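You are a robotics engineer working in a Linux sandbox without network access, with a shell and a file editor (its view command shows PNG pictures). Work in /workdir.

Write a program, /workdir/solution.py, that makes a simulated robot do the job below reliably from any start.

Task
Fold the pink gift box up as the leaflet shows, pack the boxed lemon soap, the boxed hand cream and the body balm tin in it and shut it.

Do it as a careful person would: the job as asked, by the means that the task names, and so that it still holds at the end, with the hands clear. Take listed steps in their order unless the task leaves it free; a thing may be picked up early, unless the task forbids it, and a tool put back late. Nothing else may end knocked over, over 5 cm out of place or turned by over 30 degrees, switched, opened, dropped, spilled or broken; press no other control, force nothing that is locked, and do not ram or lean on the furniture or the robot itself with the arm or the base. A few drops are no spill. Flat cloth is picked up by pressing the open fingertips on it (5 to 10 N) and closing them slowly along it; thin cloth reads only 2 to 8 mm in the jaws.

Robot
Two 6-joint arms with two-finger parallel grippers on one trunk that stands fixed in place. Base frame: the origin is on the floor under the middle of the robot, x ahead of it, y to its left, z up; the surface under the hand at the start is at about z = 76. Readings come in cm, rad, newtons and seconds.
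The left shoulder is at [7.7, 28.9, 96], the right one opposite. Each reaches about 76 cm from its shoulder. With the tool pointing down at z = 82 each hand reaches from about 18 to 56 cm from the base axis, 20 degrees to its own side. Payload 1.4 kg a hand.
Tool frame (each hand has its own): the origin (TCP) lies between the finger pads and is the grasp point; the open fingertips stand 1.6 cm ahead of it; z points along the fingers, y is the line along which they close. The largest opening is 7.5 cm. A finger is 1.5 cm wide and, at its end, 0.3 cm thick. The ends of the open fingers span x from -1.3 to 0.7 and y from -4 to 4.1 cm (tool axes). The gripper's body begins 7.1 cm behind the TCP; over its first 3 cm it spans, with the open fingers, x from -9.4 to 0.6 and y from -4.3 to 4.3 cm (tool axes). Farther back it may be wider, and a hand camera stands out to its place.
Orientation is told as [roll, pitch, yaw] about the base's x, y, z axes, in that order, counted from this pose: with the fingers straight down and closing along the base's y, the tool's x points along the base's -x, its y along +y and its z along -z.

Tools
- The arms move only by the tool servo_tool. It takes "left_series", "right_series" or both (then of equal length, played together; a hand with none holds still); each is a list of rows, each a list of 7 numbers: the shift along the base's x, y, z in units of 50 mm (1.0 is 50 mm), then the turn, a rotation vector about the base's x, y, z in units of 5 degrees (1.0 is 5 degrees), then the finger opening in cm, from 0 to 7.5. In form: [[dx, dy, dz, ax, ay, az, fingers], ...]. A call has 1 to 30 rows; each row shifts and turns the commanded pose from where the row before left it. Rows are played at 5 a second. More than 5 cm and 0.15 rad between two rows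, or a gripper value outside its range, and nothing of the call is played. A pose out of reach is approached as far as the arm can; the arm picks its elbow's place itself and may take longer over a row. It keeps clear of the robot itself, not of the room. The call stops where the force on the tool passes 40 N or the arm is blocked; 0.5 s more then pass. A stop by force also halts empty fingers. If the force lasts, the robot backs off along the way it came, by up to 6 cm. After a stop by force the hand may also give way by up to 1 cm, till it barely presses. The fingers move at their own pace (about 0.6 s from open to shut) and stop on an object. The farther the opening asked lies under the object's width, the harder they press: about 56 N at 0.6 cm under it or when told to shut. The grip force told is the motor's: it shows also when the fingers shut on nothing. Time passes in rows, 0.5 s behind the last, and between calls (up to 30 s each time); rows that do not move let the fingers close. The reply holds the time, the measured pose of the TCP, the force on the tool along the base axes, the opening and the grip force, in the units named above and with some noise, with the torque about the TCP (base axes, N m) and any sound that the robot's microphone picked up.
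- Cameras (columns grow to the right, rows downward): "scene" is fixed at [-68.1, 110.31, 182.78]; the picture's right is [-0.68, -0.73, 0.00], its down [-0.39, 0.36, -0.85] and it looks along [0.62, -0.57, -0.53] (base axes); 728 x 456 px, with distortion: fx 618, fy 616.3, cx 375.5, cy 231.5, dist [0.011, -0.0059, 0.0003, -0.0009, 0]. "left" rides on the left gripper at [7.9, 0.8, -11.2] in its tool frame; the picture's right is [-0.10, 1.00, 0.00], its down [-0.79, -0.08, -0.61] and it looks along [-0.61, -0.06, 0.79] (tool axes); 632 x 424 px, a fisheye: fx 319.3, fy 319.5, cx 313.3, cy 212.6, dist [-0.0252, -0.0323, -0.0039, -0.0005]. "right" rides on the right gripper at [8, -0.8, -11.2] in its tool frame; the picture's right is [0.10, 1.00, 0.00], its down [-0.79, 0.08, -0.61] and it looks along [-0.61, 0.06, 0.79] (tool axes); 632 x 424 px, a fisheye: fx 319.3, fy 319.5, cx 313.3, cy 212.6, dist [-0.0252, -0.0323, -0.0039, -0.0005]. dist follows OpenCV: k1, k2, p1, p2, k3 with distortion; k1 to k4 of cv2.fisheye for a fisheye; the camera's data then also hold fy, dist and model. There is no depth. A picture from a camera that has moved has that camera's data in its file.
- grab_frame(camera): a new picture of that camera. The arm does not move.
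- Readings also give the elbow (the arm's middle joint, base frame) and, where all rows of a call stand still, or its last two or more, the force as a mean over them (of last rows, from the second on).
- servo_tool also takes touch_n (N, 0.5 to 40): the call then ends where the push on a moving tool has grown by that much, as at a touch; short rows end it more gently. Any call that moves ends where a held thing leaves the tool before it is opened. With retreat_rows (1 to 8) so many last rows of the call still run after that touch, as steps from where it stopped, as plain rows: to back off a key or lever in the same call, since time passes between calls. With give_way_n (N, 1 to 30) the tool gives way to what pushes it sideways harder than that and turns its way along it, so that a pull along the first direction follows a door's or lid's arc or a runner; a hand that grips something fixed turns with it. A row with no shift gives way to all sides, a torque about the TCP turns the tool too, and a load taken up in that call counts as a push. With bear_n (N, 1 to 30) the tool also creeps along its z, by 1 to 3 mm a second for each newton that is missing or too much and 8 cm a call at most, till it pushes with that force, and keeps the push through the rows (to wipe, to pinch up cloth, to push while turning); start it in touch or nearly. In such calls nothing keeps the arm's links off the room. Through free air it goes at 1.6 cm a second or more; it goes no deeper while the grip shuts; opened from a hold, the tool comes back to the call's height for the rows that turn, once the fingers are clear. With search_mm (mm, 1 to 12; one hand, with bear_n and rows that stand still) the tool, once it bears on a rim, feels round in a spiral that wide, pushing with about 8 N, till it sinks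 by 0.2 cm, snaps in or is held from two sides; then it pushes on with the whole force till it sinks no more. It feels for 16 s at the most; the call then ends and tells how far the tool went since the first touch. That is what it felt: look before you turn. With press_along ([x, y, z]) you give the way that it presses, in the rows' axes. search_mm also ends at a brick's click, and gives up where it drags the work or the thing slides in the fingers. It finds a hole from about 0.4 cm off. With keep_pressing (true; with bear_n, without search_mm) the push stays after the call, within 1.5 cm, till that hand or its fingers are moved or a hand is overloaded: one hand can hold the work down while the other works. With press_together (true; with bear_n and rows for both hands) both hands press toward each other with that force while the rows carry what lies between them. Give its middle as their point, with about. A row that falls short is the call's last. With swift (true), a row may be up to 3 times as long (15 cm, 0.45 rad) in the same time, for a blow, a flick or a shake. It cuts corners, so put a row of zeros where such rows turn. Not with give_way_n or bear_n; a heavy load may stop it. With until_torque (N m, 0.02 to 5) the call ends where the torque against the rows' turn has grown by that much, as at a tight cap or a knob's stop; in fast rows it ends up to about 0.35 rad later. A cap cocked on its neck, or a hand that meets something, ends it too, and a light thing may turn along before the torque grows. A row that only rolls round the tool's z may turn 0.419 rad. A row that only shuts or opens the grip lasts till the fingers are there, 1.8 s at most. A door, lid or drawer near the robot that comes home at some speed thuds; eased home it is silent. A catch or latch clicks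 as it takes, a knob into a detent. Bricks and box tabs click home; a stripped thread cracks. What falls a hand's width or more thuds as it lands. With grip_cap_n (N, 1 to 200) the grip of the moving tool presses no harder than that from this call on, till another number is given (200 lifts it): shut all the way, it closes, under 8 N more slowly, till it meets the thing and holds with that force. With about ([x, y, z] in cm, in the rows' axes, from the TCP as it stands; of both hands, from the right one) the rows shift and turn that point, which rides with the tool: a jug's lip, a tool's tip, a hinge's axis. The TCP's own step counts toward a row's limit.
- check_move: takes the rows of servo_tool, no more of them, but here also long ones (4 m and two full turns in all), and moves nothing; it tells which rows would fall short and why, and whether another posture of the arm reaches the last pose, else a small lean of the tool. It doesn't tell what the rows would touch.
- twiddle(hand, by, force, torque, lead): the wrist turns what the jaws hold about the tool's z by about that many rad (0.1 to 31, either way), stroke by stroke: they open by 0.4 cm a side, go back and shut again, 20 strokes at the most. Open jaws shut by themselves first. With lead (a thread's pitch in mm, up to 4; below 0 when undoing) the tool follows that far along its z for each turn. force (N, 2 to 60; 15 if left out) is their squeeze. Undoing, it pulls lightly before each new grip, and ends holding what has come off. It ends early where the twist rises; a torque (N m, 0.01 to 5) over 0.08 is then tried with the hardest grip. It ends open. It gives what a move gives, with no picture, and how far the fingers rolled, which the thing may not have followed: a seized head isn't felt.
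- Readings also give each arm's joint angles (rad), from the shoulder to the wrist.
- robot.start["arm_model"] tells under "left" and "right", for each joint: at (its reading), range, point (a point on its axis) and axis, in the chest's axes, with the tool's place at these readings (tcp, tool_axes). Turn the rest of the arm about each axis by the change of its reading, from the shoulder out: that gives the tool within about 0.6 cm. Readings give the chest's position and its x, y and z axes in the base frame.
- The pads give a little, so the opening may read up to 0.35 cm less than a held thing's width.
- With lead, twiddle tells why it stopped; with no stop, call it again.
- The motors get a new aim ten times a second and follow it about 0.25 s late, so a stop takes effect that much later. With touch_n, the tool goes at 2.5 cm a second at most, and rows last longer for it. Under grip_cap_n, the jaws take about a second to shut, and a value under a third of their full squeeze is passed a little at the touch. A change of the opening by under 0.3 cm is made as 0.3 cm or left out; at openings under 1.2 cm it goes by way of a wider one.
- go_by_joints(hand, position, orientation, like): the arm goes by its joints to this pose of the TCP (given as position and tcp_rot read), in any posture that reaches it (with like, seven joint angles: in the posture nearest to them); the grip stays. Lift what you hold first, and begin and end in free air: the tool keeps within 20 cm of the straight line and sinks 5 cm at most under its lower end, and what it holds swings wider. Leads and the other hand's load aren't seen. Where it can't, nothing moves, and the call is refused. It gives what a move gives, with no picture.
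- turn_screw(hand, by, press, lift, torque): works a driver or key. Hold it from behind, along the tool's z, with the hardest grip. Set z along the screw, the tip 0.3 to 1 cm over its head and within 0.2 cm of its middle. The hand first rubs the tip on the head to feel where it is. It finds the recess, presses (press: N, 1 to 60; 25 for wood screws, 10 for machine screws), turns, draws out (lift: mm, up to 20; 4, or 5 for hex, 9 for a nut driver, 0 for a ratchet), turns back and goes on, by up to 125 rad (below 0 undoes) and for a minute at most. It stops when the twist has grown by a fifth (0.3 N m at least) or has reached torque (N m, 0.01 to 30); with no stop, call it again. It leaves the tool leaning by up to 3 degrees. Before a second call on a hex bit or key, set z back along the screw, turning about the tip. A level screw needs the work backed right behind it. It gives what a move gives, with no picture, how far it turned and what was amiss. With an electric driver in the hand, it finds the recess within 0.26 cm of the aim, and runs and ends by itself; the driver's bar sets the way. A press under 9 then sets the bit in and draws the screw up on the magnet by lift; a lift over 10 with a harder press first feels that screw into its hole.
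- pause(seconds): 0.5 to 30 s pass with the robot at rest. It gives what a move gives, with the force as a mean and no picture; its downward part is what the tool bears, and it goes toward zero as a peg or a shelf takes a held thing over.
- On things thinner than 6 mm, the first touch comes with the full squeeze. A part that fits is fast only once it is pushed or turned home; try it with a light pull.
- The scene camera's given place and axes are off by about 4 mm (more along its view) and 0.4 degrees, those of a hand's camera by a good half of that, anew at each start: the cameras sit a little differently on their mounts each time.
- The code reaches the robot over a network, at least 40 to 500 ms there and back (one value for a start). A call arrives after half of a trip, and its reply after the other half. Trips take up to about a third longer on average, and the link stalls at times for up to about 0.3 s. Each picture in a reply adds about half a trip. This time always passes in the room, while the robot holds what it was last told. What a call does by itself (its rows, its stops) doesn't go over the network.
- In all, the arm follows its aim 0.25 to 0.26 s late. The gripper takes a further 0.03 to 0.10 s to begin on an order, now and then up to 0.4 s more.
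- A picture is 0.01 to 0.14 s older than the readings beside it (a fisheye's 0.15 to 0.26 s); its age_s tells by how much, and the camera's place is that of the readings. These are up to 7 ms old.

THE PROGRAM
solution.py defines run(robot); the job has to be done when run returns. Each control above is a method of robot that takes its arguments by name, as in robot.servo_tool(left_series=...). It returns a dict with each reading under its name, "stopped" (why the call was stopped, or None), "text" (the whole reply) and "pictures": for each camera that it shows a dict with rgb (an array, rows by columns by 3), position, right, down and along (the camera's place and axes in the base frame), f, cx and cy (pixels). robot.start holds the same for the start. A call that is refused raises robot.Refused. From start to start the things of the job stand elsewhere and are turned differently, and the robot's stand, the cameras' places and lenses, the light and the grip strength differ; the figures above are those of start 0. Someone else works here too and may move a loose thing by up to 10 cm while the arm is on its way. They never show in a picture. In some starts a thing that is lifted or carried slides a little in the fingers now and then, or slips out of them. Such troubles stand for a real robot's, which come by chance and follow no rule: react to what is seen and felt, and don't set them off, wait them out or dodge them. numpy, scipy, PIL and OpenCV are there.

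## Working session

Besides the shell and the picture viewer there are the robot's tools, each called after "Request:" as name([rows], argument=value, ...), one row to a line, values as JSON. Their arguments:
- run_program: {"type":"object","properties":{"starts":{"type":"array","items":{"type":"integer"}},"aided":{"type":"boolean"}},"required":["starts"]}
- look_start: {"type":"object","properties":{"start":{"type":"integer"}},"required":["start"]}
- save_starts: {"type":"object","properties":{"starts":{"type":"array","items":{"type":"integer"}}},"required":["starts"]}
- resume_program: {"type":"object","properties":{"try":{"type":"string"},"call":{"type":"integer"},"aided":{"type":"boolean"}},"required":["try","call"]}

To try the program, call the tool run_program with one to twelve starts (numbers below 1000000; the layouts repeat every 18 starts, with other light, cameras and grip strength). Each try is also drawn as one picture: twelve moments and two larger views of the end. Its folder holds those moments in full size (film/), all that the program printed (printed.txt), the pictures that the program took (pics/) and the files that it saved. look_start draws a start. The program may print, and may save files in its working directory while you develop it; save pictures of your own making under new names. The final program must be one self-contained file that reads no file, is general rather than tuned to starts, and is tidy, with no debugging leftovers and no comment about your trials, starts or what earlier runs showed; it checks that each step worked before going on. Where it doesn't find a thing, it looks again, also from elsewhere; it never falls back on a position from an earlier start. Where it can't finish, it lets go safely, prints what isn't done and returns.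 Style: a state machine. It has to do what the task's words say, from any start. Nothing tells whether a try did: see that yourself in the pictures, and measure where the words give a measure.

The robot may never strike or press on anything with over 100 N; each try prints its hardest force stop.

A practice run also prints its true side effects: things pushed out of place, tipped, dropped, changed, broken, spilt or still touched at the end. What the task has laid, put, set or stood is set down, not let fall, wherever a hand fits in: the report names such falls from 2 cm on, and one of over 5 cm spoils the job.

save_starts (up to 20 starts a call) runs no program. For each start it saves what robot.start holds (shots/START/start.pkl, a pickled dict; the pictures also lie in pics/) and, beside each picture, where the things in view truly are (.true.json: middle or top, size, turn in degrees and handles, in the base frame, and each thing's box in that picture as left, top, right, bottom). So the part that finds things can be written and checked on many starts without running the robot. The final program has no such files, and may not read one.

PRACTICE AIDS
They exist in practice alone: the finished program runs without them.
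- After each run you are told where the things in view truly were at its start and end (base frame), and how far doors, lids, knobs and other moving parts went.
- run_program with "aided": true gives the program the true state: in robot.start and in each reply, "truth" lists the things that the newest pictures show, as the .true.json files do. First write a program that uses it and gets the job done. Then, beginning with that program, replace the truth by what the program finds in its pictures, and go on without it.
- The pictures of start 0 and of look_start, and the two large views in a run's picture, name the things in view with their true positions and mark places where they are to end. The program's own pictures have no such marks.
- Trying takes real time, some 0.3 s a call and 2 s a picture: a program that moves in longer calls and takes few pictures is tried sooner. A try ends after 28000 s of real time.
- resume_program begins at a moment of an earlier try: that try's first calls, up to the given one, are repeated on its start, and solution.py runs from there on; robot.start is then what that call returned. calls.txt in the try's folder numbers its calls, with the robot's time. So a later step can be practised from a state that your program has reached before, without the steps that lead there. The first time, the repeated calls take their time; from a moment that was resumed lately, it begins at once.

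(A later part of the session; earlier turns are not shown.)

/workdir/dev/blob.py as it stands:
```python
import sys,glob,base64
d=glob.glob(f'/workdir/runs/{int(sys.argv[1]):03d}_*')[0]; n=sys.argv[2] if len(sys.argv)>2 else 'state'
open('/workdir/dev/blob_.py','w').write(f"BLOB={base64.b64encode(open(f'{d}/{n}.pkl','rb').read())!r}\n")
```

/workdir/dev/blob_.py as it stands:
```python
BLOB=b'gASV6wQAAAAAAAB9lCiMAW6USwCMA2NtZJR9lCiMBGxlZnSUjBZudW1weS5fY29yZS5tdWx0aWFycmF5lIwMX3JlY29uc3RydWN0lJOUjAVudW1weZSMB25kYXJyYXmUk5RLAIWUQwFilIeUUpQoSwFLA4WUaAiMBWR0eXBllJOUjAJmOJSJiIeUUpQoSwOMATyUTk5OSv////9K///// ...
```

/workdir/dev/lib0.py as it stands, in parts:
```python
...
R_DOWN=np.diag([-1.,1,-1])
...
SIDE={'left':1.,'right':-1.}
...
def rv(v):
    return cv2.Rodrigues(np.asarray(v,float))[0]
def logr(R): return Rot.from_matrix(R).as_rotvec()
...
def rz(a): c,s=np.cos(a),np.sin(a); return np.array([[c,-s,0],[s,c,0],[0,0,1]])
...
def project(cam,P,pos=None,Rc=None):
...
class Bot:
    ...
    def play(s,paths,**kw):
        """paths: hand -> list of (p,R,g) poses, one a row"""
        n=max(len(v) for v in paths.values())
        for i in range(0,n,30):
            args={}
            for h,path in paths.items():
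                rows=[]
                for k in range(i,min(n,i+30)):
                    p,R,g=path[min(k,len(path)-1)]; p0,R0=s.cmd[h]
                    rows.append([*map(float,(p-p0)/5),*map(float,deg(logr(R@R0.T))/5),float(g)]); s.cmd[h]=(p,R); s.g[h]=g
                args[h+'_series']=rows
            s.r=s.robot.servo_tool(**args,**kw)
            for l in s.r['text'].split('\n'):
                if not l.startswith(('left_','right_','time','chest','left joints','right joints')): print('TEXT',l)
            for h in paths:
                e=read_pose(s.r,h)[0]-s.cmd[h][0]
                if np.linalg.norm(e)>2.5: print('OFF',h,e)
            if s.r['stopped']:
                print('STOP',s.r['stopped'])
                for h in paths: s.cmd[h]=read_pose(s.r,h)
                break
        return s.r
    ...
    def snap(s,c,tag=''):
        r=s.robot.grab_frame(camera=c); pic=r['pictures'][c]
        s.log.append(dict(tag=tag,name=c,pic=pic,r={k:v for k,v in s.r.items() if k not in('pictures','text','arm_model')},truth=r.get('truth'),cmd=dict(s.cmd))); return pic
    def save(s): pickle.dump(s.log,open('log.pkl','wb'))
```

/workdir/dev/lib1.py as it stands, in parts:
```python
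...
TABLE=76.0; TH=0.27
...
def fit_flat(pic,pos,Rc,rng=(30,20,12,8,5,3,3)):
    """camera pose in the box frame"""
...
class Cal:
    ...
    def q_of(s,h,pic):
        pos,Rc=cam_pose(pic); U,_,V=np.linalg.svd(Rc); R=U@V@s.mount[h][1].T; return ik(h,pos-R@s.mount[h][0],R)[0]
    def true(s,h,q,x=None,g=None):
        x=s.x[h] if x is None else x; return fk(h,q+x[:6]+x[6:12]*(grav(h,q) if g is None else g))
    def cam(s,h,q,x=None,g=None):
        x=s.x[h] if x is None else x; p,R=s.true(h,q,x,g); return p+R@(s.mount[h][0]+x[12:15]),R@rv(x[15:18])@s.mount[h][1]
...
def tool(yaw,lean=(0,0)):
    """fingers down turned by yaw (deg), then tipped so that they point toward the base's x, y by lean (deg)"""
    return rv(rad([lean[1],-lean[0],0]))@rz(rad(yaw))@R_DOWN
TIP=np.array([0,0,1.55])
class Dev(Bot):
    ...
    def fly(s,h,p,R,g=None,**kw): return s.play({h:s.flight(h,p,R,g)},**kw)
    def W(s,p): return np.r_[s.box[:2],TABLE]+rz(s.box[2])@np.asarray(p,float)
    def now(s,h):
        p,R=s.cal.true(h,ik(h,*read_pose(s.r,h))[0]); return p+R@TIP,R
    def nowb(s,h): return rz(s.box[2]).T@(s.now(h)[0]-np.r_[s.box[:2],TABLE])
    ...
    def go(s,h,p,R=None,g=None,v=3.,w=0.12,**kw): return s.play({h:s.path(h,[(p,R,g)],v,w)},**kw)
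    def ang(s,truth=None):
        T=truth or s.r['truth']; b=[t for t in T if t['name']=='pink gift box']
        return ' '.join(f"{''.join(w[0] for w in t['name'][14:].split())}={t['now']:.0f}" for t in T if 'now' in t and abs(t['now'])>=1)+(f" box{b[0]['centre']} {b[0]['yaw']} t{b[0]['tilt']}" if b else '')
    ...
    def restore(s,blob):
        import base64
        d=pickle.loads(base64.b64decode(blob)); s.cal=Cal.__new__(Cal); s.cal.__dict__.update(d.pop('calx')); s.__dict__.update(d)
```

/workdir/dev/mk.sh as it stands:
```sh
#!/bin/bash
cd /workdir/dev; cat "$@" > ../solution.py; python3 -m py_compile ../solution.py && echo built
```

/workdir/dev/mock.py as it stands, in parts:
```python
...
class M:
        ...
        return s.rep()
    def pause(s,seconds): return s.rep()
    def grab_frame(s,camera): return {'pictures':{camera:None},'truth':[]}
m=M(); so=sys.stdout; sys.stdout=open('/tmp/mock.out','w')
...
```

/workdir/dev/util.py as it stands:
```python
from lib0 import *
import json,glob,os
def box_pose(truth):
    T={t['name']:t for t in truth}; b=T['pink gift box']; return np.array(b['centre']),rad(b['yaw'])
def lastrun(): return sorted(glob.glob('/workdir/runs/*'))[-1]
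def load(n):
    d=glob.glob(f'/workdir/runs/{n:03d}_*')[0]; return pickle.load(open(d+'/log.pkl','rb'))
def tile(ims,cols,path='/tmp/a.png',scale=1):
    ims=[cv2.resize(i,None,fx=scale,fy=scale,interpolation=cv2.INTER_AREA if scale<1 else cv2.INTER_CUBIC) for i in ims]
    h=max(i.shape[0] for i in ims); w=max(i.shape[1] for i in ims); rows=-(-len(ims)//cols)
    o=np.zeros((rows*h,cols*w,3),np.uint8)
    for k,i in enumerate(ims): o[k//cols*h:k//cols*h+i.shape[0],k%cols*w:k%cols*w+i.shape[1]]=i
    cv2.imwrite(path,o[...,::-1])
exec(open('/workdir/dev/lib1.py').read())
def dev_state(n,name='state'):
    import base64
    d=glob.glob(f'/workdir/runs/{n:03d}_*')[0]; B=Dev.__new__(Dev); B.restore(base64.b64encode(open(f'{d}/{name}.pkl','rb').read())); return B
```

```bash
cd /workdir/dev; cat >> util.py <<'E'
def tip_from_pic(B,e,box=None):
    h=e['name']; box=B.box if box is None else box; q=B.cal.q_of(h,e['pic']); p,R=B.cal.cam(h,q); Rb=rz(box[2]); c=np.r_[box[:2],TABLE]
    F=fit_flat(e['pic'],Rb.T@(p-c),Rb.T@R,(12,8,5,3,3)); x=B.cal.x[h]
    Rt=F[1]@(rv(x[15:18])@B.cal.mount[h][1]).T; pt=F[0]-Rt@(B.cal.mount[h][0]+x[12:15])
    p2,R2=B.cal.true(h,q)
    return pt+Rt@TIP,Rt,Rb.T@(p2+R2@TIP-c),Rb.T@R2,F[2:4]
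E
python3 - <<'E'
from util import *
L=load(7); B=dev_state(7)
for e in L[-5:-2]:
    p,R,p2,R2,f=tip_from_pic(B,e); print(p+R[:,1]*3.75,p2+R2[:,1]*3.75,f,deg(logr(R@R2.T)))
tile([e['pic']['rgb'][100:260,300:500] for e in L[-5:-2]],3,scale=2.4)
E
sed -n 29,33p ../runs/007*/calls.txt
```

```text
[ -0.33 -21.41   0.55] [ -0.16 -21.28   0.29] (np.float64(0.11593006574835171), 113) [0.48 0.38 0.05]
[ -0.14 -19.85   0.22] [  0.05 -19.59   0.  ] (np.float64(0.12329090544473718), 113) [0.41 0.32 0.18]
[  0.09 -19.31   1.51] [  0.21 -19.12   1.32] (np.float64(0.129563148455269), 129) [0.37 0.25 0.16]
29 48.4 s servo_tool
30 48.7 s grab_frame
31 52.4 s servo_tool
32 56.0 s servo_tool
33 57.6 s servo_tool
```

View /tmp/a.png

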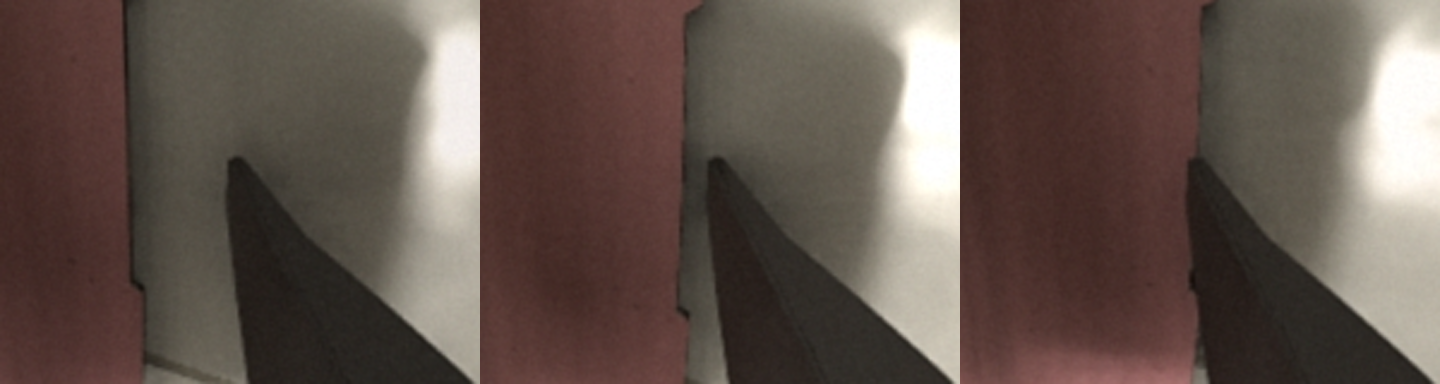

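```bash
cd /workdir/dev; sed -i 's/TIP=np.array(\[0,0,1.55\])/TIP=np.array([0,0,1.66])/' lib1.py; python3 blob.py 7
cat > e3.py <<'E'
def run(robot):
    B=Dev(robot); B.restore(BLOB); W=B.W; y0=deg(B.box[2])-180
    Rr=tool(y0+90,(0,20))
    B.fly('right',W([1,3,5]),Rr,0); B.go('right',W([1,3,1]),v=1)
    B.go('right',W([1,3,-1]),v=0.5)
    def say(t): print(t,B.nowb('left')+rz(B.box[2]).T@B.now('left')[1][:,1]*3.75,rz(B.box[2]).T@B.r['left_contact_force'],B.ang()[:-30])
    for lean in (20,0,40):
        print('lean',lean)
        Rl=tool(y0,(0,-lean)); d=Rl[:,1]*3.75
        B.fly('left',W([0,-21,3])-d,Rl,7.5); 
        B.go('left',W([0,-20.5,-0.6])-d,v=0.5); say('dn')
        for y in (-19,-18.2,-17.6): B.go('left',W([0,y,-0.2])-d,v=0.5); say(y)
        for z in (0.4,0.8,1.3,2,3): B.go('left',W([0,-17.6,z])-d,v=0.5); say(z)
        B.snap('left')
        B.go('left',W([0,-22,3])-d,v=0.5); say('off')
    B.save()
E
./mk.sh lib0.py lib1.py blob_.py e3.py; python3 mock.py
```

```text
built
mock ok 36 calls
```

Request:
resume_program(try="007_start5", call=31, aided=true)

```text
start 5: the program ran to its end; ended at 112 s after 39 calls; force stops 0; side effects: gb box is still touched; picture: runs/008_start5/film.png
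truly, at the start (base frame, cm): pink gift box middle [35.7, -5.3, 76.1], turned -178.0 degrees; boxed lemon soap middle [58.9, 0.0, 78.3], turned -98.0 degrees; pink gift box inside top [35.7, -5.4, 76.3], turned -178.0 degrees; boxed hand cream middle [56.5, -13.8, 78.3], turned -98.0 degrees; body balm tin middle [54.4, -26.2, 78.2], turned -100.0 degrees; pink gift box right front ear middle [23.5, 5.5, 76.1], turned to -0.0 degrees (shut 90.0, open 0.0); pink gift box back wall middle [36.2, -16.5, 76.1], turned to -0.0 degrees (shut 90.0, open 0.0); pink gift box lid middle [36.6, -27.2, 76.1], turned to 0.0 degrees (shut 90.0, open 0.0); pink gift box front wall middle [35.2, 6.0, 76.1], turned to -0.0 degrees (shut 90.0, open 0.0); pink gift box wall top middle [35.1, 8.8, 76.1], turned to -0.0 degrees (shut 90.0, open 0.0); pink gift box right side middle [24.0, -5.8, 76.1], turned to 0.0 degrees (shut 90.0, open 0.0); pink gift box right lid wing middle [26.0, -28.0, 76.1], turned to 0.0 degrees (shut 90.0, open 0.0); pink gift box right back ear middle [24.5, -16.9, 76.1], turned to 0.0 degrees (shut 90.0, open 0.0); pink gift box inner wall middle [35.0, 11.7, 76.1], turned to -0.0 degrees (shut 90.0, open 0.0); pink gift box left lid wing middle [47.3, -27.0, 76.1], turned to 0.0 degrees (shut 90.0, open 0.0); pink gift box left back ear middle [47.9, -15.9, 76.1], turned to 0.0 degrees (shut 90.0, open 0.0)
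truly, at the end (base frame, cm): pink gift box middle [35.7, -5.3, 76.1], turned -178.0 degrees; boxed lemon soap middle [58.9, 0.0, 78.3], turned -98.0 degrees; pink gift box inside top [35.7, -5.4, 76.3], turned -178.0 degrees; boxed hand cream middle [56.5, -13.8, 78.3], turned -98.0 degrees; body balm tin middle [54.4, -26.2, 78.2], turned -100.0 degrees; pink gift box inner wall middle [35.0, 11.7, 76.2], turned to -0.0 degrees (shut 90.0, open 0.0); pink gift box back wall middle [36.2, -16.5, 76.1], turned to 0.0 degrees (shut 90.0, open 0.0); pink gift box wall top middle [35.1, 8.9, 76.2], turned to -0.0 degrees (shut 90.0, open 0.0); pink gift box front wall middle [35.2, 6.0, 76.2], turned to 0.0 degrees (shut 90.0, open 0.0); pink gift box right side middle [24.0, -5.8, 76.2], turned to 0.0 degrees (shut 90.0, open 0.0); pink gift box left side middle [47.4, -4.8, 76.1], turned to 0.0 degrees (shut 90.0, open 0.0); pink gift box right back ear middle [24.5, -16.9, 76.2], turned to 0.0 degrees (shut 90.0, open 0.0); pink gift box left back ear middle [47.9, -15.9, 76.2], turned to 0.0 degrees (shut 90.0, open 0.0); pink gift box left front ear middle [46.9, 6.5, 76.2], turned to -0.0 degrees (shut 90.0, open 0.0); pink gift box right front ear middle [23.5, 5.5, 76.2], turned to -0.0 degrees (shut 90.0, open 0.0); pink gift box lid middle [36.7, -27.2, 76.1], turned to -0.0 degrees (shut 90.0, open 0.0)
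truly, parts that move: pink gift box right front ear turns from 90 (shut) to 0 (open) degrees: -0 at the start, -0 to -0 on the way, -0 at the end; pink gift box back wall turns from 90 (shut) to 0 (open) degrees: -0 at the start, -0 to -0 on the way, 0 at the end; pink gift box lid turns from 90 (shut) to 0 (open) degrees: 0 at the start, 0 to 0 on the way, -0 at the end; pink gift box front wall turns from 90 (shut) to 0 (open) degrees: -0 at the start, -0 to 1.1 on the way, 0 at the end; pink gift box wall top turns from 90 (shut) to 0 (open) degrees: -0 at the start, -0 to 0.4 on the way, -0 at the end; pink gift box right side turns from 90 (shut) to 0 (open) degrees: 0 at the start, 0 to 0 on the way, 0 at the end; pink gift box right lid wing turns from 90 (shut) to 0 (open) degrees: 0 at the start, 0 to 0 on the way, 0 at the end; pink gift box right back ear turns from 90 (shut) to 0 (open) degrees: 0 at the start, 0 to 0 on the way, 0 at the end
lean 20
dn [ -0.35 -20.79   0.1 ] [ 1.25 -0.97  3.4 ]  b
-19 [  0.02 -19.48  -0.09] [ 1.94 -1.11  1.6 ]  b
-18.2 [  0.04 -19.02  -0.05] [ 0.71 -1.64  1.  ]  b
-17.6 [  0.02 -18.96  -0.11] [ 2.07 -4.22  2.  ]  b
0.4 [  0.02 -18.99   0.06] [ 0.42 -3.33 -0.1 ]  b
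0.8 [  0.01 -18.98   0.21] [ 1.04 -2.96 -0.9 ] fw=1 b
1.3 [  0.11 -18.85   0.51] [ 0.9  -1.85 -0.3 ]  b
2 [  0.06 -18.25   1.32] [ 0.43  0.58 -0.9 ]  b
3 [  0.11 -18.2    2.32] [-1.08  0.46 -0.8 ]  b
off [ -0.29 -22.03   2.67] [-1.5   0.08 -0.8 ]  b
lean 0
dn [ -0.45 -20.49   0.  ] [-0.23 -0.59  1.9 ]  b
-19 [ -0.23 -19.37   0.17] [ 3.07 -2.37  2.4 ]  b
-18.2 [ -0.26 -18.84   0.23] [ 0.21 -1.71  1.8 ]  b
-17.6 [ -0.28 -18.25   0.24] [ 0.56 -0.73  0.2 ]  b
0.4 [ -0.24 -18.11   0.32] [ 1.26 -0.77  0.3 ]  b
0.8 [ -0.18 -18.07   0.54] [-0.38  0.42  0.2 ]  b
1.3 [ -0.02 -18.17   0.78] [ 1.8 -1.9 -0.6]  b
2 [  0.01 -18.2    1.36] [-0.3   0.02 -1.2 ]  b
3 [  0.03 -18.22   2.37] [-0.4  -0.08 -1.4 ]  b
off [ -0.14 -22.08   2.73] [-0.06  0.7  -0.6 ]  b
lean 40
dn [ -0.42 -20.73  -0.04] [ 1.27 -0.67  4.  ]  b
-19 [ -0.27 -19.11   0.02] [ 0.85 -0.85  0.8 ]  b
-18.2 [ -0.29 -18.99  -0.07] [ 1.01 -3.56  2.2 ]  b
-17.6 [ -0.29 -18.9   -0.06] [ 1.   -5.56  4.5 ]  b
0.4 [ -0.3  -18.91  -0.02] [ 0.04 -4.71  3.4 ]  b
0.8 [  0.04 -18.95  -0.  ] [-0.53 -4.18  0.1 ]  b
1.3 [  0.29 -18.36   0.47] [ 0.7   0.06 -0.7 ]  b
2 [ -0.   -18.14   1.23] [-0.72 -0.26 -0.5 ]  b
3 [ -0.03 -18.11   2.25] [-0.44 -0.68 -1.3 ]  b
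off [  0.05 -22.13   2.54] [-0.64  1.04 -0.9 ]  b
```

```bash
cd /workdir/dev; cat > e3.py <<'E'
def run(robot):
    B=Dev(robot); B.restore(BLOB); W=B.W; y0=deg(B.box[2])-180
    Rr=tool(y0+90,(0,20))
    B.fly('right',W([0,3,5]),Rr,0); B.go('right',W([0,3,1]),v=1)
    B.go('right',W([0,3,-2]),v=0.5)
    def say(t): p,R=B.now('left'); print(t,B.nowb('left')+rz(B.box[2]).T@R[:,1]*3.75,'lean',round(deg(np.arcsin(-R[2,1]))),rz(B.box[2]).T@B.r['left_contact_force'],B.ang()[:-30])
    for lean,deep,v in ((25,3,0.5),(15,3,1.5),(25,4.5,0.5)):
        print('lean',lean,deep,v)
        Rl=tool(y0,(0,-lean)); d=Rl[:,1]*3.75
        B.fly('left',W([0,-21,3])-d,Rl,7.5); 
        B.go('left',W([0,-20.5,-1])-d,v=0.5)
        B.go('left',W([0,-18.4,-1])-d,v=0.5); say('at')
        B.go('left',W([0,-19.4+deep,-0.5])-d,v=0.5); say('push')
        for z in ((0.8,1.6,2.4,3.2) if v<1 else (3.2,)): B.go('left',W([0,-19.4+deep,z])-d,v=v); say(z)
        B.snap('left')
        B.go('left',W([0,-22,3])-d,v=0.5); say('off')
    B.save()
E
./mk.sh lib0.py lib1.py blob_.py e3.py; python3 mock.py
```

```text
built
mock ok 27 calls
```

Request:
resume_program(try="007_start5", call=31, aided=true)

```text
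start 5: the program ran to its end; ended at 107 s after 30 calls; force stops 0; side effects: gb box is still touched; picture: runs/009_start5/film.png
truly, at the start (base frame, cm): pink gift box middle [35.7, -5.3, 76.1], turned -178.0 degrees; boxed lemon soap middle [58.9, 0.0, 78.3], turned -98.0 degrees; pink gift box inside top [35.7, -5.4, 76.3], turned -178.0 degrees; boxed hand cream middle [56.5, -13.8, 78.3], turned -98.0 degrees; body balm tin middle [54.4, -26.2, 78.2], turned -100.0 degrees; pink gift box right front ear middle [23.5, 5.5, 76.1], turned to -0.0 degrees (shut 90.0, open 0.0); pink gift box back wall middle [36.2, -16.5, 76.1], turned to -0.0 degrees (shut 90.0, open 0.0); pink gift box lid middle [36.6, -27.2, 76.1], turned to 0.0 degrees (shut 90.0, open 0.0); pink gift box front wall middle [35.2, 6.0, 76.1], turned to -0.0 degrees (shut 90.0, open 0.0); pink gift box wall top middle [35.1, 8.8, 76.1], turned to -0.0 degrees (shut 90.0, open 0.0); pink gift box right side middle [24.0, -5.8, 76.1], turned to 0.0 degrees (shut 90.0, open 0.0); pink gift box right lid wing middle [26.0, -28.0, 76.1], turned to 0.0 degrees (shut 90.0, open 0.0); pink gift box right back ear middle [24.5, -16.9, 76.1], turned to 0.0 degrees (shut 90.0, open 0.0); pink gift box inner wall middle [35.0, 11.7, 76.1], turned to -0.0 degrees (shut 90.0, open 0.0); pink gift box left lid wing middle [47.3, -27.0, 76.1], turned to 0.0 degrees (shut 90.0, open 0.0); pink gift box left back ear middle [47.9, -15.9, 76.1], turned to 0.0 degrees (shut 90.0, open 0.0)
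truly, at the end (base frame, cm): pink gift box middle [35.7, -5.3, 76.1], turned -177.0 degrees; boxed lemon soap middle [58.9, 0.0, 78.3], turned -98.0 degrees; pink gift box inside top [35.7, -5.4, 76.3], turned -177.0 degrees; boxed hand cream middle [56.5, -13.8, 78.3], turned -98.0 degrees; body balm tin middle [54.4, -26.2, 78.2], turned -100.0 degrees; pink gift box inner wall middle [35.0, 11.7, 76.2], turned to 0.6 degrees (shut 90.0, open 0.0); pink gift box back wall middle [36.2, -16.5, 76.1], turned to 0.1 degrees (shut 90.0, open 0.0); pink gift box wall top middle [35.1, 8.9, 76.2], turned to 0.5 degrees (shut 90.0, open 0.0); pink gift box front wall middle [35.2, 6.0, 76.2], turned to 0.0 degrees (shut 90.0, open 0.0); pink gift box left side middle [47.4, -4.7, 76.2], turned to 0.0 degrees (shut 90.0, open 0.0); pink gift box right side middle [24.0, -5.8, 76.2], turned to 0.0 degrees (shut 90.0, open 0.0); pink gift box left back ear middle [47.9, -15.9, 76.2], turned to 0.1 degrees (shut 90.0, open 0.0); pink gift box right back ear middle [24.5, -16.9, 76.2], turned to 0.1 degrees (shut 90.0, open 0.0); pink gift box left front ear middle [46.9, 6.5, 76.2], turned to -0.0 degrees (shut 90.0, open 0.0); pink gift box right front ear middle [23.5, 5.5, 76.2], turned to -0.0 degrees (shut 90.0, open 0.0); pink gift box lid middle [36.7, -27.2, 76.2], turned to -0.0 degrees (shut 90.0, open 0.0)
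truly, parts that move: pink gift box right front ear turns from 90 (shut) to 0 (open) degrees: -0 at the start, -0 to -0 on the way, -0 at the end; pink gift box back wall turns from 90 (shut) to 0 (open) degrees: -0 at the start, -0 to 0.1 on the way, 0.1 at the end; pink gift box lid turns from 90 (shut) to 0 (open) degrees: 0 at the start, -0.1 to 0 on the way, -0 at the end; pink gift box front wall turns from 90 (shut) to 0 (open) degrees: -0 at the start, -0 to 9.1 on the way, 0 at the end; pink gift box wall top turns from 90 (shut) to 0 (open) degrees: -0 at the start, -0 to 5 on the way, 0.5 at the end; pink gift box right side turns from 90 (shut) to 0 (open) degrees: 0 at the start, 0 to 0 on the way, 0 at the end; pink gift box right lid wing turns from 90 (shut) to 0 (open) degrees: 0 at the start, 0 to 0 on the way, 0 at the end; pink gift box right back ear turns from 90 (shut) to 0 (open) degrees: 0 at the start, 0 to 0.1 on the way, 0.1 at the end
lean 25 3 0.5
at [ -0.33 -20.56  -0.16] lean 22 [ 1.2  -7.38  8.8 ]  b
push [ -0.25 -18.87  -0.1 ] lean 21 [ 0.46 -6.13  6.5 ]  b
0.8 [ -0.29 -18.87   0.1 ] lean 21 [ 0.17 -6.02 -0.3 ]  b
OFF left [ 0.3   2.27 -1.44]
1.6 [ -0.3  -18.86   0.42] lean 21 [-1.41 -3.73 -1.3 ] fw=2 b
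OFF left [ 0.28  2.22 -1.38]
2.4 [ -0.29 -18.81   1.29] lean 21 [-1.13 -4.14 -1.3 ] iw=2 wt=3 fw=4 b
3.2 [  0.05 -17.05   2.57] lean 24 [ 0.62  0.37 -1.3 ] wt=1 iw=1 b
off [ -0.29 -22.07   2.6 ] lean 24 [-1.98  0.51 -1.3 ] iw=1 wt=1 b
lean 15 3 1.5
at [ -0.53 -20.41  -0.16] lean 12 [ 0.46 -6.13  5.9 ] iw=1 wt=1 b
push [ -0.31 -18.84  -0.11] lean 11 [ 0.36 -6.23  2.3 ] iw=1 wt=1 b
3.2 [ -0.38 -18.63   2.28] lean 11 [-0.1 -3.7 -1. ] iw=4 wt=5 fw=9 b
off [ -0.23 -22.18   2.72] lean 15 [-1.22  1.47 -0.7 ]  b
lean 25 4.5 0.5
at [ -0.56 -20.39  -0.14] lean 22 [ 0.78 -5.85  7.6 ]  b
OFF left [ 0.55  3.6  -0.03]
push [ -0.6  -18.77  -0.13] lean 18 [  0.8  -11.06   7.  ]  b
OFF left [ 0.55  3.55 -1.23]
0.8 [ -0.62 -18.76   0.  ] lean 18 [-0.69 -8.98  0.2 ]  b
OFF left [ 0.58  3.55 -1.81]
1.6 [ -0.63 -18.77   0.24] lean 18 [-1.81 -7.41 -1.4 ] fw=1 b
OFF left [ 0.58  3.53 -1.84]
2.4 [ -0.64 -18.75   1.01] lean 18 [-2.81 -7.46 -1.8 ] iw=2 wt=2 fw=4 b
OFF left [ 0.58  3.4  -1.75]
3.2 [ -0.65 -18.62   1.9 ] lean 18 [-2.28 -6.89 -0.9 ] iw=4 wt=5 fw=6 b
off [ -0.44 -22.18   2.8 ] lean 24 [-1.2   1.77 -1.8 ]  b
```

```bash
cd /workdir/dev; sed -i "s/if np.linalg.norm(e)>2.5: print('OFF'/if np.linalg.norm(e)>4.5: print('OFF'/" lib0.py
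cat > e3.py <<'E'
def run(robot):
    B=Dev(robot); B.restore(BLOB); W=B.W; y0=deg(B.box[2])-180
    Rr=tool(y0+90,(0,35))
    B.fly('right',W([-2,6,5]),Rr,0); B.go('right',W([-2,6,1]),v=1)
    B.go('right',W([-2,6,-2]),v=0.5)
    Rl=tool(y0-90,(20,-15)); d=-Rl[:,1]*3.75
    def say(t): p,R=B.now('left'); print(t,B.nowb('left')-rz(B.box[2]).T@R[:,1]*3.75,rz(B.box[2]).T@B.r['left_contact_force'],B.ang()[:-30])
    def go(x,z,v=0.5,y=-3): B.go('left',W([x,y,z])-d,v=v); say((x,z))
    B.fly('left',W([15.5,-3,3])-d,Rl,7.5)
    go(15.3,-0.7); go(11,-0.5); go(11,2.8,1.0); B.snap('left'); go(10,3); go(9,3); go(8,3); B.snap('left'); B.snap('right')
    for x in (8,7,6,5,4):
        go(x,3); go(13,3,1.5)
    B.r=robot.pause(seconds=20); say('wait')
    B.snap('left'); B.snap('right'); B.snap('scene')
    B.save()
E
./mk.sh lib0.py lib1.py blob_.py e3.py; python3 mock.py
```

```text
built
mock ok 20 calls
```

Request:
resume_program(try="007_start5", call=31, aided=true)

```text
start 5: the program ran to its end; ended at 122 s after 27 calls; force stops 0; side effects: gb box is still touched; picture: runs/010_start5/film.png
truly, at the start (base frame, cm): pink gift box middle [35.7, -5.3, 76.1], turned -178.0 degrees; boxed lemon soap middle [58.9, 0.0, 78.3], turned -98.0 degrees; pink gift box inside top [35.7, -5.4, 76.3], turned -178.0 degrees; boxed hand cream middle [56.5, -13.8, 78.3], turned -98.0 degrees; body balm tin middle [54.4, -26.2, 78.2], turned -100.0 degrees; pink gift box right front ear middle [23.5, 5.5, 76.1], turned to -0.0 degrees (shut 90.0, open 0.0); pink gift box back wall middle [36.2, -16.5, 76.1], turned to -0.0 degrees (shut 90.0, open 0.0); pink gift box lid middle [36.6, -27.2, 76.1], turned to 0.0 degrees (shut 90.0, open 0.0);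 pink gift box front wall middle [35.2, 6.0, 76.1], turned to -0.0 degrees (shut 90.0, open 0.0); pink gift box wall top middle [35.1, 8.8, 76.1], turned to -0.0 degrees (shut 90.0, open 0.0); pink gift box right side middle [24.0, -5.8, 76.1], turned to 0.0 degrees (shut 90.0, open 0.0); pink gift box right lid wing middle [26.0, -28.0, 76.1], turned to 0.0 degrees (shut 90.0, open 0.0); pink gift box right back ear middle [24.5, -16.9, 76.1], turned to 0.0 degrees (shut 90.0, open 0.0); pink gift box inner wall middle [35.0, 11.7, 76.1], turned to -0.0 degrees (shut 90.0, open 0.0); pink gift box left lid wing middle [47.3, -27.0, 76.1], turned to 0.0 degrees (shut 90.0, open 0.0); pink gift box left back ear middle [47.9, -15.9, 76.1], turned to 0.0 degrees (shut 90.0, open 0.0)
truly, at the end (base frame, cm): pink gift box middle [36.0, -4.9, 76.1], turned -177.0 degrees; boxed lemon soap middle [58.9, 0.0, 78.3], turned -98.0 degrees; pink gift box inside top [36.0, -5.1, 76.3], turned -177.0 degrees; boxed hand cream middle [56.5, -13.8, 78.3], turned -98.0 degrees; body balm tin middle [54.4, -26.2, 78.2], turned -100.0 degrees; pink gift box back wall middle [36.5, -16.1, 76.1], turned to 0.1 degrees (shut 90.0, open 0.0); pink gift box left back ear middle [48.1, -15.5, 76.2], turned to 0.1 degrees (shut 90.0, open 0.0); pink gift box right front ear middle [23.8, 5.8, 76.2], turned to -0.0 degrees (shut 90.0, open 0.0); pink gift box left side middle [47.7, -4.4, 76.2], turned to 0.1 degrees (shut 90.0, open 0.0); pink gift box right side middle [24.3, -5.4, 76.2], turned to 0.0 degrees (shut 90.0, open 0.0); pink gift box right back ear middle [24.8, -16.6, 76.2], turned to 0.1 degrees (shut 90.0, open 0.0); pink gift box front wall middle [35.5, 6.3, 76.2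], turned to -0.0 degrees (shut 90.0, open 0.0); pink gift box lid middle [36.9, -26.8, 76.2], turned to -0.1 degrees (shut 90.0, open 0.0); pink gift box wall top middle [35.3, 9.2, 76.2], turned to -0.0 degrees (shut 90.0, open 0.0); pink gift box left lid wing middle [47.6, -26.7, 76.2], turned to 0.0 degrees (shut 90.0, open 0.0); pink gift box inner wall middle [35.2, 12.0, 76.2], turned to -0.0 degrees (shut 90.0, open 0.0)
truly, parts that move: pink gift box right front ear turns from 90 (shut) to 0 (open) degrees: -0 at the start, -0 to -0 on the way, -0 at the end; pink gift box back wall turns from 90 (shut) to 0 (open) degrees: -0 at the start, -0 to 0.1 on the way, 0.1 at the end; pink gift box lid turns from 90 (shut) to 0 (open) degrees: 0 at the start, -0.1 to 0 on the way, -0.1 at the end; pink gift box front wall turns from 90 (shut) to 0 (open) degrees: -0 at the start, -0 to -0 on the way, -0 at the end; pink gift box wall top turns from 90 (shut) to 0 (open) degrees: -0 at the start, -0 to -0 on the way, -0 at the end; pink gift box right side turns from 90 (shut) to 0 (open) degrees: 0 at the start, 0 to 0 on the way, 0 at the end; pink gift box right lid wing turns from 90 (shut) to 0 (open) degrees: 0 at the start, 0 to 0 on the way, -0 at the end; pink gift box right back ear turns from 90 (shut) to 0 (open) degrees: 0 at the start, 0 to 0.1 on the way, 0.1 at the end
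TEXT left hand out of reach, approached as far as the arm can: row 11 (row 11: the arm would meet the robot's body; short by 0.7 cm and 0.035 rad)
TEXT left hand out of reach, approached as far as the arm can: row 1 (row 1: the arm would meet the robot's body; short by 0.5 cm and 0.0 rad)
OFF left [0.56 2.73 5.62]
(15.3, -0.7) [14.71 -5.14  5.15] [-0.26 -1.09  0.7 ]  b
OFF left [0.42 2.91 5.48]
(11, -0.5) [10.53 -5.35  5.19] [ 0.01 -1.6  -0.3 ]  b
OFF left [0.44 3.08 4.69]
(11, 2.8) [10.51 -5.57  7.72] [ 0.33  0.48 -0.7 ]  b
OFF left [0.3  2.97 5.05]
(10, 3) [ 9.64 -5.43  8.28] [ 0.89 -0.25 -1.1 ]  b
OFF left [0.42 2.91 5.46]
(9, 3) [ 8.5  -5.34  8.66] [ 1.66 -0.69 -0.4 ]  b
OFF left [0.34 2.94 5.43]
(8, 3) [ 7.58 -5.37  8.64] [ 1.15 -0.86 -1.1 ]  b
OFF left [0.35 2.93 5.44]
(8, 3) [ 7.57 -5.35  8.65] [ 1.09 -1.96 -0.9 ]  b
OFF left [0.65 2.8  5.05]
(13, 3) [12.33 -5.28  8.27] [-0.43 -0.58 -1.2 ]  b
OFF left [0.37 2.86 5.53]
(7, 3) [ 6.56 -5.28  8.74] [ 0.89 -0.15 -0.5 ]  b
OFF left [0.6  2.61 5.06]
(13, 3) [12.37 -5.09  8.28] [-0.92  1.55 -0.5 ]  b
OFF left [0.39 2.91 5.46]
(6, 3) [ 5.54 -5.33  8.68] [ 1.81 -1.7  -0.2 ]  b
OFF left [0.52 2.71 5.08]
(13, 3) [12.45 -5.2   8.31] [-0.93  1.25  0.  ]  b
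OFF left [0.37 2.73 5.54]
(5, 3) [ 4.57 -5.15  8.76] [ 1.72 -1.5   1.  ]  b
OFF left [0.58 2.75 5.12]
(13, 3) [12.4  -5.25  8.35] [-0.98  2.26 -0.5 ]  b
OFF left [0.35 2.68 5.61]
(4, 3) [ 3.58 -5.09  8.83] [ 0.59 -0.13  0.6 ]  b
OFF left [0.47 2.63 5.24]
(13, 3) [12.5  -5.12  8.47] [-1.5   1.88 -1.1 ]  b
wait [12.55 -5.15  8.45] [-1.15  0.86 -0.8 ]  b
```

```bash
cd /workdir/dev; python3 - <<'E'
from util import *
L=load(10)
st=pickle.load(open('../shots/2/start.pkl','rb'))['pictures']['scene']; st4=pickle.load(open('../shots/4/start.pkl','rb'))['pictures']['scene']; st0=pickle.load(open('../shots/0/start.pkl','rb'))['pictures']['scene']
ims=[L[-1]['pic']['rgb']]
for s in (st,st4,st0):
    im=s['rgb'].copy()
    for z in (91.9,86.9):
        P=np.array([[x,y,z] for x,y in ((12,40),(12,-40),(-8,-40),(-8,40),(12,40))]); 
        for a,b in zip(P,P[1:]):
            for u in project(s,np.linspace(a,b,40)): cv2.circle(im,tuple(np.round(u).astype(int)),1,(255,0,0) if z>90 else (0,255,0),-1)
    ims.append(im)
tile(ims,2)
E
```

```text
(no output)
```

View /tmp/a.png

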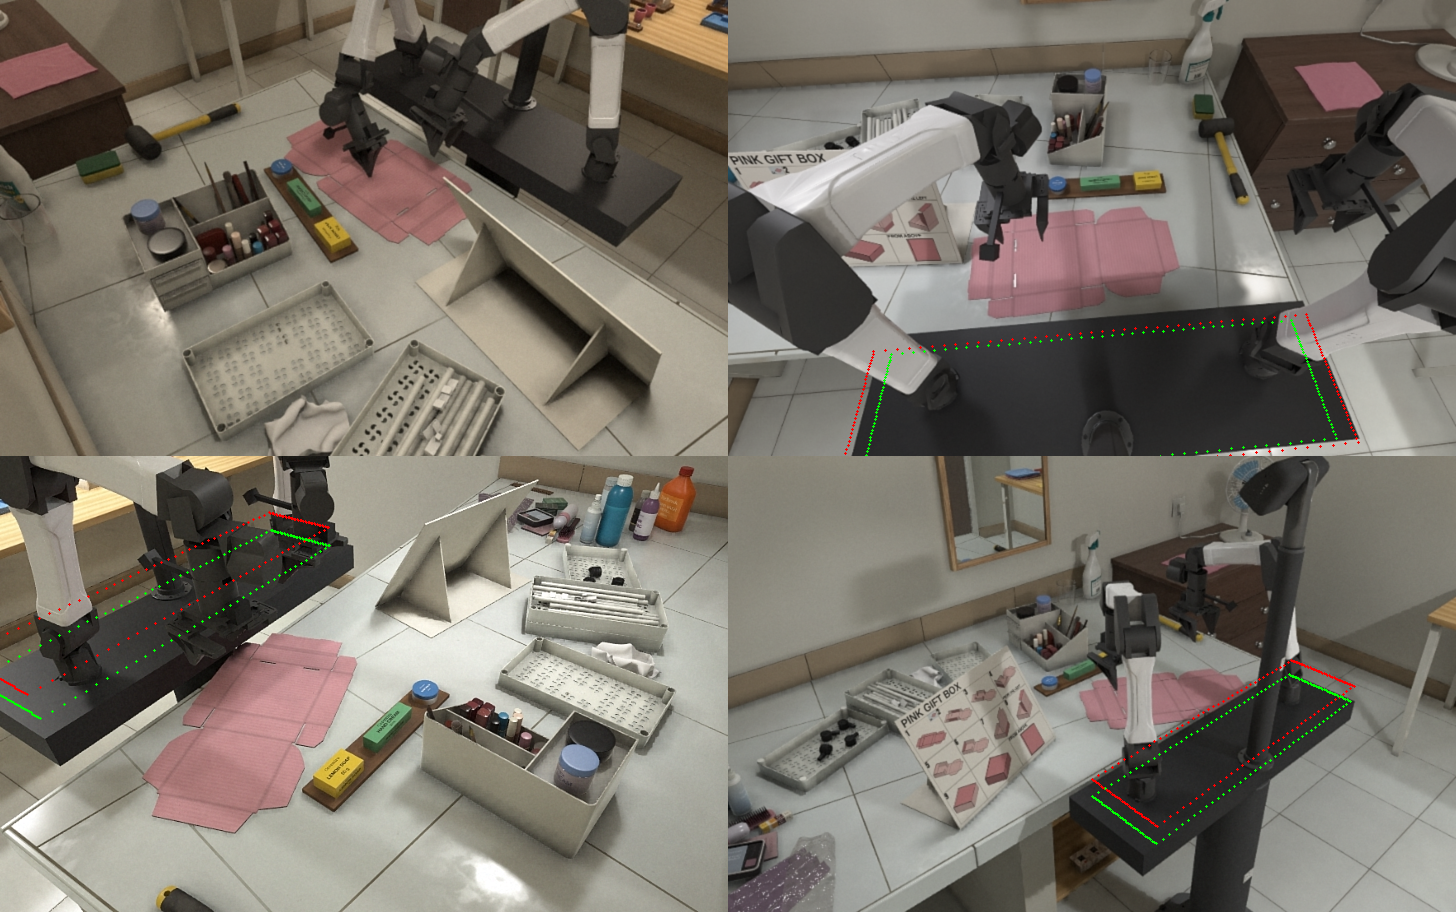

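```bash
cd /workdir/dev
cat > e4.py <<'E'
import re
def probe(B,h,p,R,step,n=24,g=7.5):
    p0,R0=B.cmd[h]; rows=[]; cur=(p0,R0)
    P=[(np.array([32.,SIDE[h]*18,90]),R)]+[(p+step*k,R) for k in range(n)]
    for a,b in P:
        rows.append([*map(float,(a-cur[0])/5),*map(float,deg(logr(b@cur[1].T))/5),g]); cur=(a,b)
    t=B.robot.check_move(**{h+'_series':rows})['text']; m=re.search(r'rows? (\d+)',t)
    return (int(m.group(1))-2 if m else None),t
def run(robot):
    B=Dev(robot); B.restore(BLOB); W=B.W; y0=deg(B.box[2])-180
    B.fly('right',[30,-35,92],R_DOWN)
    first=True
    for name,R,off,g in [(f'yaw-90 lean{l}',tool(-90,(l,0)),-3.75,7.5) for l in (0,10,20,30)]+[(f'yaw-90 shut lean{l}',tool(-90,(l,0)),0,0) for l in (0,20)]+[(f'yaw0 lean{l}',tool(0,(l,0)),0,0) for l in (-20,0,10,20)]+[(f'yaw{y} lean10',tool(y,(10,0)),-3.75,7.5) for y in (-60,-120)]+[('yaw-90 l10 sidelean',tool(-90,(10,-40)),-3.75,7.5)]:
        out=[]
        for z in (76,79,82,86):
            tip=np.array([26,4,z]); k,t=probe(B,'left',tip-R@[0,off,1.66],R,np.array([-0.6,0,0]),g=g); out.append(None if k is None else round(26-0.6*(k-1),1))
            if first: print(t); first=False
        print(name,out)
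    # hand to hand
    for nr,Rr in (('r yaw90',tool(90)),('r yaw0',tool(0)),('r yaw90 lean30',tool(90,(0,30)))):
        B.fly('right',[33,-6,80],Rr,0)
        for nl,R,g in (('l yaw0 shut',tool(0),0),('l yaw0 open',tool(0),7.5),('l yaw-90',tool(-90),7.5),('l yaw-90 lean30',tool(-90,(0,-30)),7.5),('l yaw0 lean30',tool(0,(0,-30)),0)):
            k,t=probe(B,'left',np.array([33,19,80])-R@TIP,R,np.array([0,-1.,0]),n=28,g=g); print(nr,nl,None if k is None else 25-(k-1))
    Rr=tool(y0+90,(0,35))
    B.fly('right',W([0,6,5]),Rr,0); B.go('right',W([0,6,1]),v=1)
    B.go('right',W([0,6,-2]),v=0.5)
    Rl=tool(y0,(0,-20)); d=Rl[:,1]*3.75
    def say(t): p,R=B.now('left'); print(t,B.nowb('left')+rz(B.box[2]).T@R[:,1]*3.75,rz(B.box[2]).T@B.r['left_contact_force'],B.ang()[:-30])
    def go(y,z,v=0.5): B.go('left',W([0,y,z])-d,v=v); say((y,z))
    B.fly('left',W([0,-21,3])-d,Rl,7.5)
    go(-20.5,-0.7); go(-16,-0.5); go(-16,3,1); go(-15,4); B.snap('left'); go(-14,3); go(-13,2.5); go(-11,2.5); B.snap('left')
    for y in (-10,-9,-8,-7,-6):
        go(y,2.5); go(-14,2.5,1.5)
    B.r=robot.pause(seconds=20); say('wait')
    B.snap('left'); B.snap('right'); B.snap('scene')
    B.save()
E
./mk.sh lib0.py lib1.py blob_.py e4.py; sed -i "s/    def pause(s,seconds)/    def check_move(s,**k): return {'text':'ok'}\n    def pause(s,seconds)/" mock.py; python3 mock.py
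```

```text
built
mock ok 25 calls
```

Request:
resume_program(try="007_start5", call=31, aided=true)

```text
start 5: the program ran to its end; ended at 153 s after 98 calls; force stops 0; side effects: gb box is still touched; picture: runs/011_start5/film.png
truly, at the start (base frame, cm): pink gift box middle [35.7, -5.3, 76.1], turned -178.0 degrees; boxed lemon soap middle [58.9, 0.0, 78.3], turned -98.0 degrees; pink gift box inside top [35.7, -5.4, 76.3], turned -178.0 degrees; boxed hand cream middle [56.5, -13.8, 78.3], turned -98.0 degrees; body balm tin middle [54.4, -26.2, 78.2], turned -100.0 degrees; pink gift box right front ear middle [23.5, 5.5, 76.1], turned to -0.0 degrees (shut 90.0, open 0.0); pink gift box back wall middle [36.2, -16.5, 76.1], turned to -0.0 degrees (shut 90.0, open 0.0); pink gift box lid middle [36.6, -27.2, 76.1], turned to 0.0 degrees (shut 90.0, open 0.0); pink gift box front wall middle [35.2, 6.0, 76.1], turned to -0.0 degrees (shut 90.0, open 0.0); pink gift box wall top middle [35.1, 8.8, 76.1], turned to -0.0 degrees (shut 90.0, open 0.0); pink gift box right side middle [24.0, -5.8, 76.1], turned to 0.0 degrees (shut 90.0, open 0.0); pink gift box right lid wing middle [26.0, -28.0, 76.1], turned to 0.0 degrees (shut 90.0, open 0.0); pink gift box right back ear middle [24.5, -16.9, 76.1], turned to 0.0 degrees (shut 90.0, open 0.0); pink gift box inner wall middle [35.0, 11.7, 76.1], turned to -0.0 degrees (shut 90.0, open 0.0); pink gift box left lid wing middle [47.3, -27.0, 76.1], turned to 0.0 degrees (shut 90.0, open 0.0); pink gift box left back ear middle [47.9, -15.9, 76.1], turned to 0.0 degrees (shut 90.0, open 0.0)
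truly, at the end (base frame, cm): pink gift box middle [36.0, -4.7, 76.1], turned -177.0 degrees; boxed lemon soap middle [58.9, 0.0, 78.3], turned -98.0 degrees; pink gift box inside top [36.1, -4.9, 76.3], turned -177.0 degrees; boxed hand cream middle [56.5, -13.8, 78.3], turned -98.0 degrees; body balm tin middle [54.4, -26.2, 78.2], turned -100.0 degrees; pink gift box back wall middle [36.6, -15.9, 76.1], turned to 0.1 degrees (shut 90.0, open 0.0); pink gift box front wall middle [35.5, 6.5, 76.1], turned to -0.0 degrees (shut 90.0, open 0.0); pink gift box wall top middle [35.4, 9.4, 76.2], turned to 0.0 degrees (shut 90.0, open 0.0); pink gift box inner wall middle [35.3, 12.2, 76.2], turned to 0.1 degrees (shut 90.0, open 0.0); pink gift box left back ear middle [48.2, -15.3, 76.2], turned to 0.1 degrees (shut 90.0, open 0.0); pink gift box right front ear middle [23.8, 6.0, 76.2], turned to -0.0 degrees (shut 90.0, open 0.0); pink gift box right back ear middle [24.9, -16.4, 76.2], turned to 0.1 degrees (shut 90.0, open 0.0); pink gift box left front ear middle [47.2, 7.1, 76.2], turned to -0.0 degrees (shut 90.0, open 0.0); pink gift box left side middle [47.7, -4.2, 76.2], turned to 0.1 degrees (shut 90.0, open 0.0); pink gift box right side middle [24.3, -5.2, 76.2], turned to 0.1 degrees (shut 90.0, open 0.0); pink gift box lid middle [37.0, -26.6, 76.2], turned to -0.1 degrees (shut 90.0, open 0.0)
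truly, parts that move: pink gift box right front ear turns from 90 (shut) to 0 (open) degrees: -0 at the start, -0 to -0 on the way, -0 at the end; pink gift box back wall turns from 90 (shut) to 0 (open) degrees: -0 at the start, -0 to 0.1 on the way, 0.1 at the end; pink gift box lid turns from 90 (shut) to 0 (open) degrees: 0 at the start, -0.1 to 0 on the way, -0.1 at the end; pink gift box front wall turns from 90 (shut) to 0 (open) degrees: -0 at the start, -0 to 6.4 on the way, -0 at the end; pink gift box wall top turns from 90 (shut) to 0 (open) degrees: -0 at the start, -0 to 4.2 on the way, 0 at the end; pink gift box right side turns from 90 (shut) to 0 (open) degrees: 0 at the start, 0 to 0.1 on the way, 0.1 at the end; pink gift box right lid wing turns from 90 (shut) to 0 (open) degrees: 0 at the start, 0 to 0 on the way, 0 at the end; pink gift box right back ear turns from 90 (shut) to 0 (open) degrees: 0 at the start, 0 to 0.1 on the way, 0.1 at the end
left hand would fall short: row 15, 16, 17, 18, 19, 20, 21, 22, 23, 24, 25 (row 15: the arm would meet the robot's body; short by 0.7 cm and 0.0 rad; no clear posture reaches the last pose from here)
yaw-90 lean0 [18.8, 18.8, 17.6, None]
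yaw-90 lean10 [20.6, 20.0, 18.2, None]
yaw-90 lean20 [21.8, 21.2, 19.4, 16.4]
yaw-90 lean30 [23.0, 23.0, 20.6, 16.4]
yaw-90 shut lean0 [22.4, 22.4, 21.2, None]
yaw-90 shut lean20 [24.8, 24.8, 24.2, 20.6]
yaw0 lean-20 [15.8, 17.0, 17.0, 15.8]
yaw0 lean0 [17.0, 17.0, 17.0, None]
yaw0 lean10 [18.8, 18.2, 17.6, 17.0]
yaw0 lean20 [26.6, 19.4, 18.2, 17.0]
yaw-60 lean10 [20.0, 20.0, 18.2, 16.4]
yaw-120 lean10 [24.2, 24.2, 20.6, 16.4]
yaw-90 l10 sidelean [20.6, 20.0, 19.4, 16.4]
r yaw90 l yaw0 shut 16
r yaw90 l yaw0 open 16
r yaw90 l yaw-90 24
r yaw90 l yaw-90 lean30 14
r yaw90 l yaw0 lean30 7
r yaw0 l yaw0 shut 15
r yaw0 l yaw0 open 15
r yaw0 l yaw-90 16
r yaw0 l yaw-90 lean30 6
r yaw0 l yaw0 lean30 6
r yaw90 lean30 l yaw0 shut 8
r yaw90 lean30 l yaw0 open 8
r yaw90 lean30 l yaw-90 14
r yaw90 lean30 l yaw-90 lean30 4
r yaw90 lean30 l yaw0 lean30 -1
(-20.5, -0.7) [ -0.28 -20.76  -0.04] [ 0.79 -0.24  3.7 ]  b
(-16, -0.5) [ -0.18 -18.94  -0.11] [-0.02 -5.91  5.6 ]  b
(-16, 3) [ -0.2  -18.8    1.92] [-2.01 -5.6  -1.8 ] iw=4 wt=4 fw=6 b
(-15, 4) [  0.43 -16.17   3.19] [ 0.33  0.48 -1.9 ]  b
(-14, 3) [ -0.16 -14.54   3.18] [ 1.14 -1.16  0.8 ]  b
(-13, 2.5) [ -0.1  -13.5    2.66] [ 0.64 -1.14 -0.4 ]  b
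(-11, 2.5) [ -0.13 -11.28   2.72] [ 2.   -1.81 -0.3 ]  b
(-10, 2.5) [ -0.15 -10.24   2.77] [ 0.79 -1.95  1.1 ]  b
(-14, 2.5) [ -0.08 -14.11   2.08] [-1.    1.86 -1.2 ]  b
(-9, 2.5) [-0.27 -9.2   2.73] [ 2.1  -1.92  1.  ]  b
(-14, 2.5) [ -0.05 -14.21   2.15] [-2.1   1.82 -1.4 ]  b
(-8, 2.5) [-0.23 -8.22  2.63] [ 2.   -1.81  0.  ]  b
(-14, 2.5) [ -0.1  -14.2    2.09] [-2.1   1.82  0.2 ]  b
(-7, 2.5) [-0.31 -7.19  2.7 ] [ 1.11 -1.66 -0.1 ]  b
(-14, 2.5) [ -0.08 -14.18   2.09] [-2.72  1.45 -0.6 ]  b
(-6, 2.5) [-0.23 -6.16  2.7 ] [ 2.54 -2.94  0.3 ]  b
(-14, 2.5) [ -0.11 -14.16   2.03] [-1.86  0.7  -0.9 ]  b
wait [ -0.03 -14.24   2.01] [-1.14  1.16 -0.9 ]  b
```

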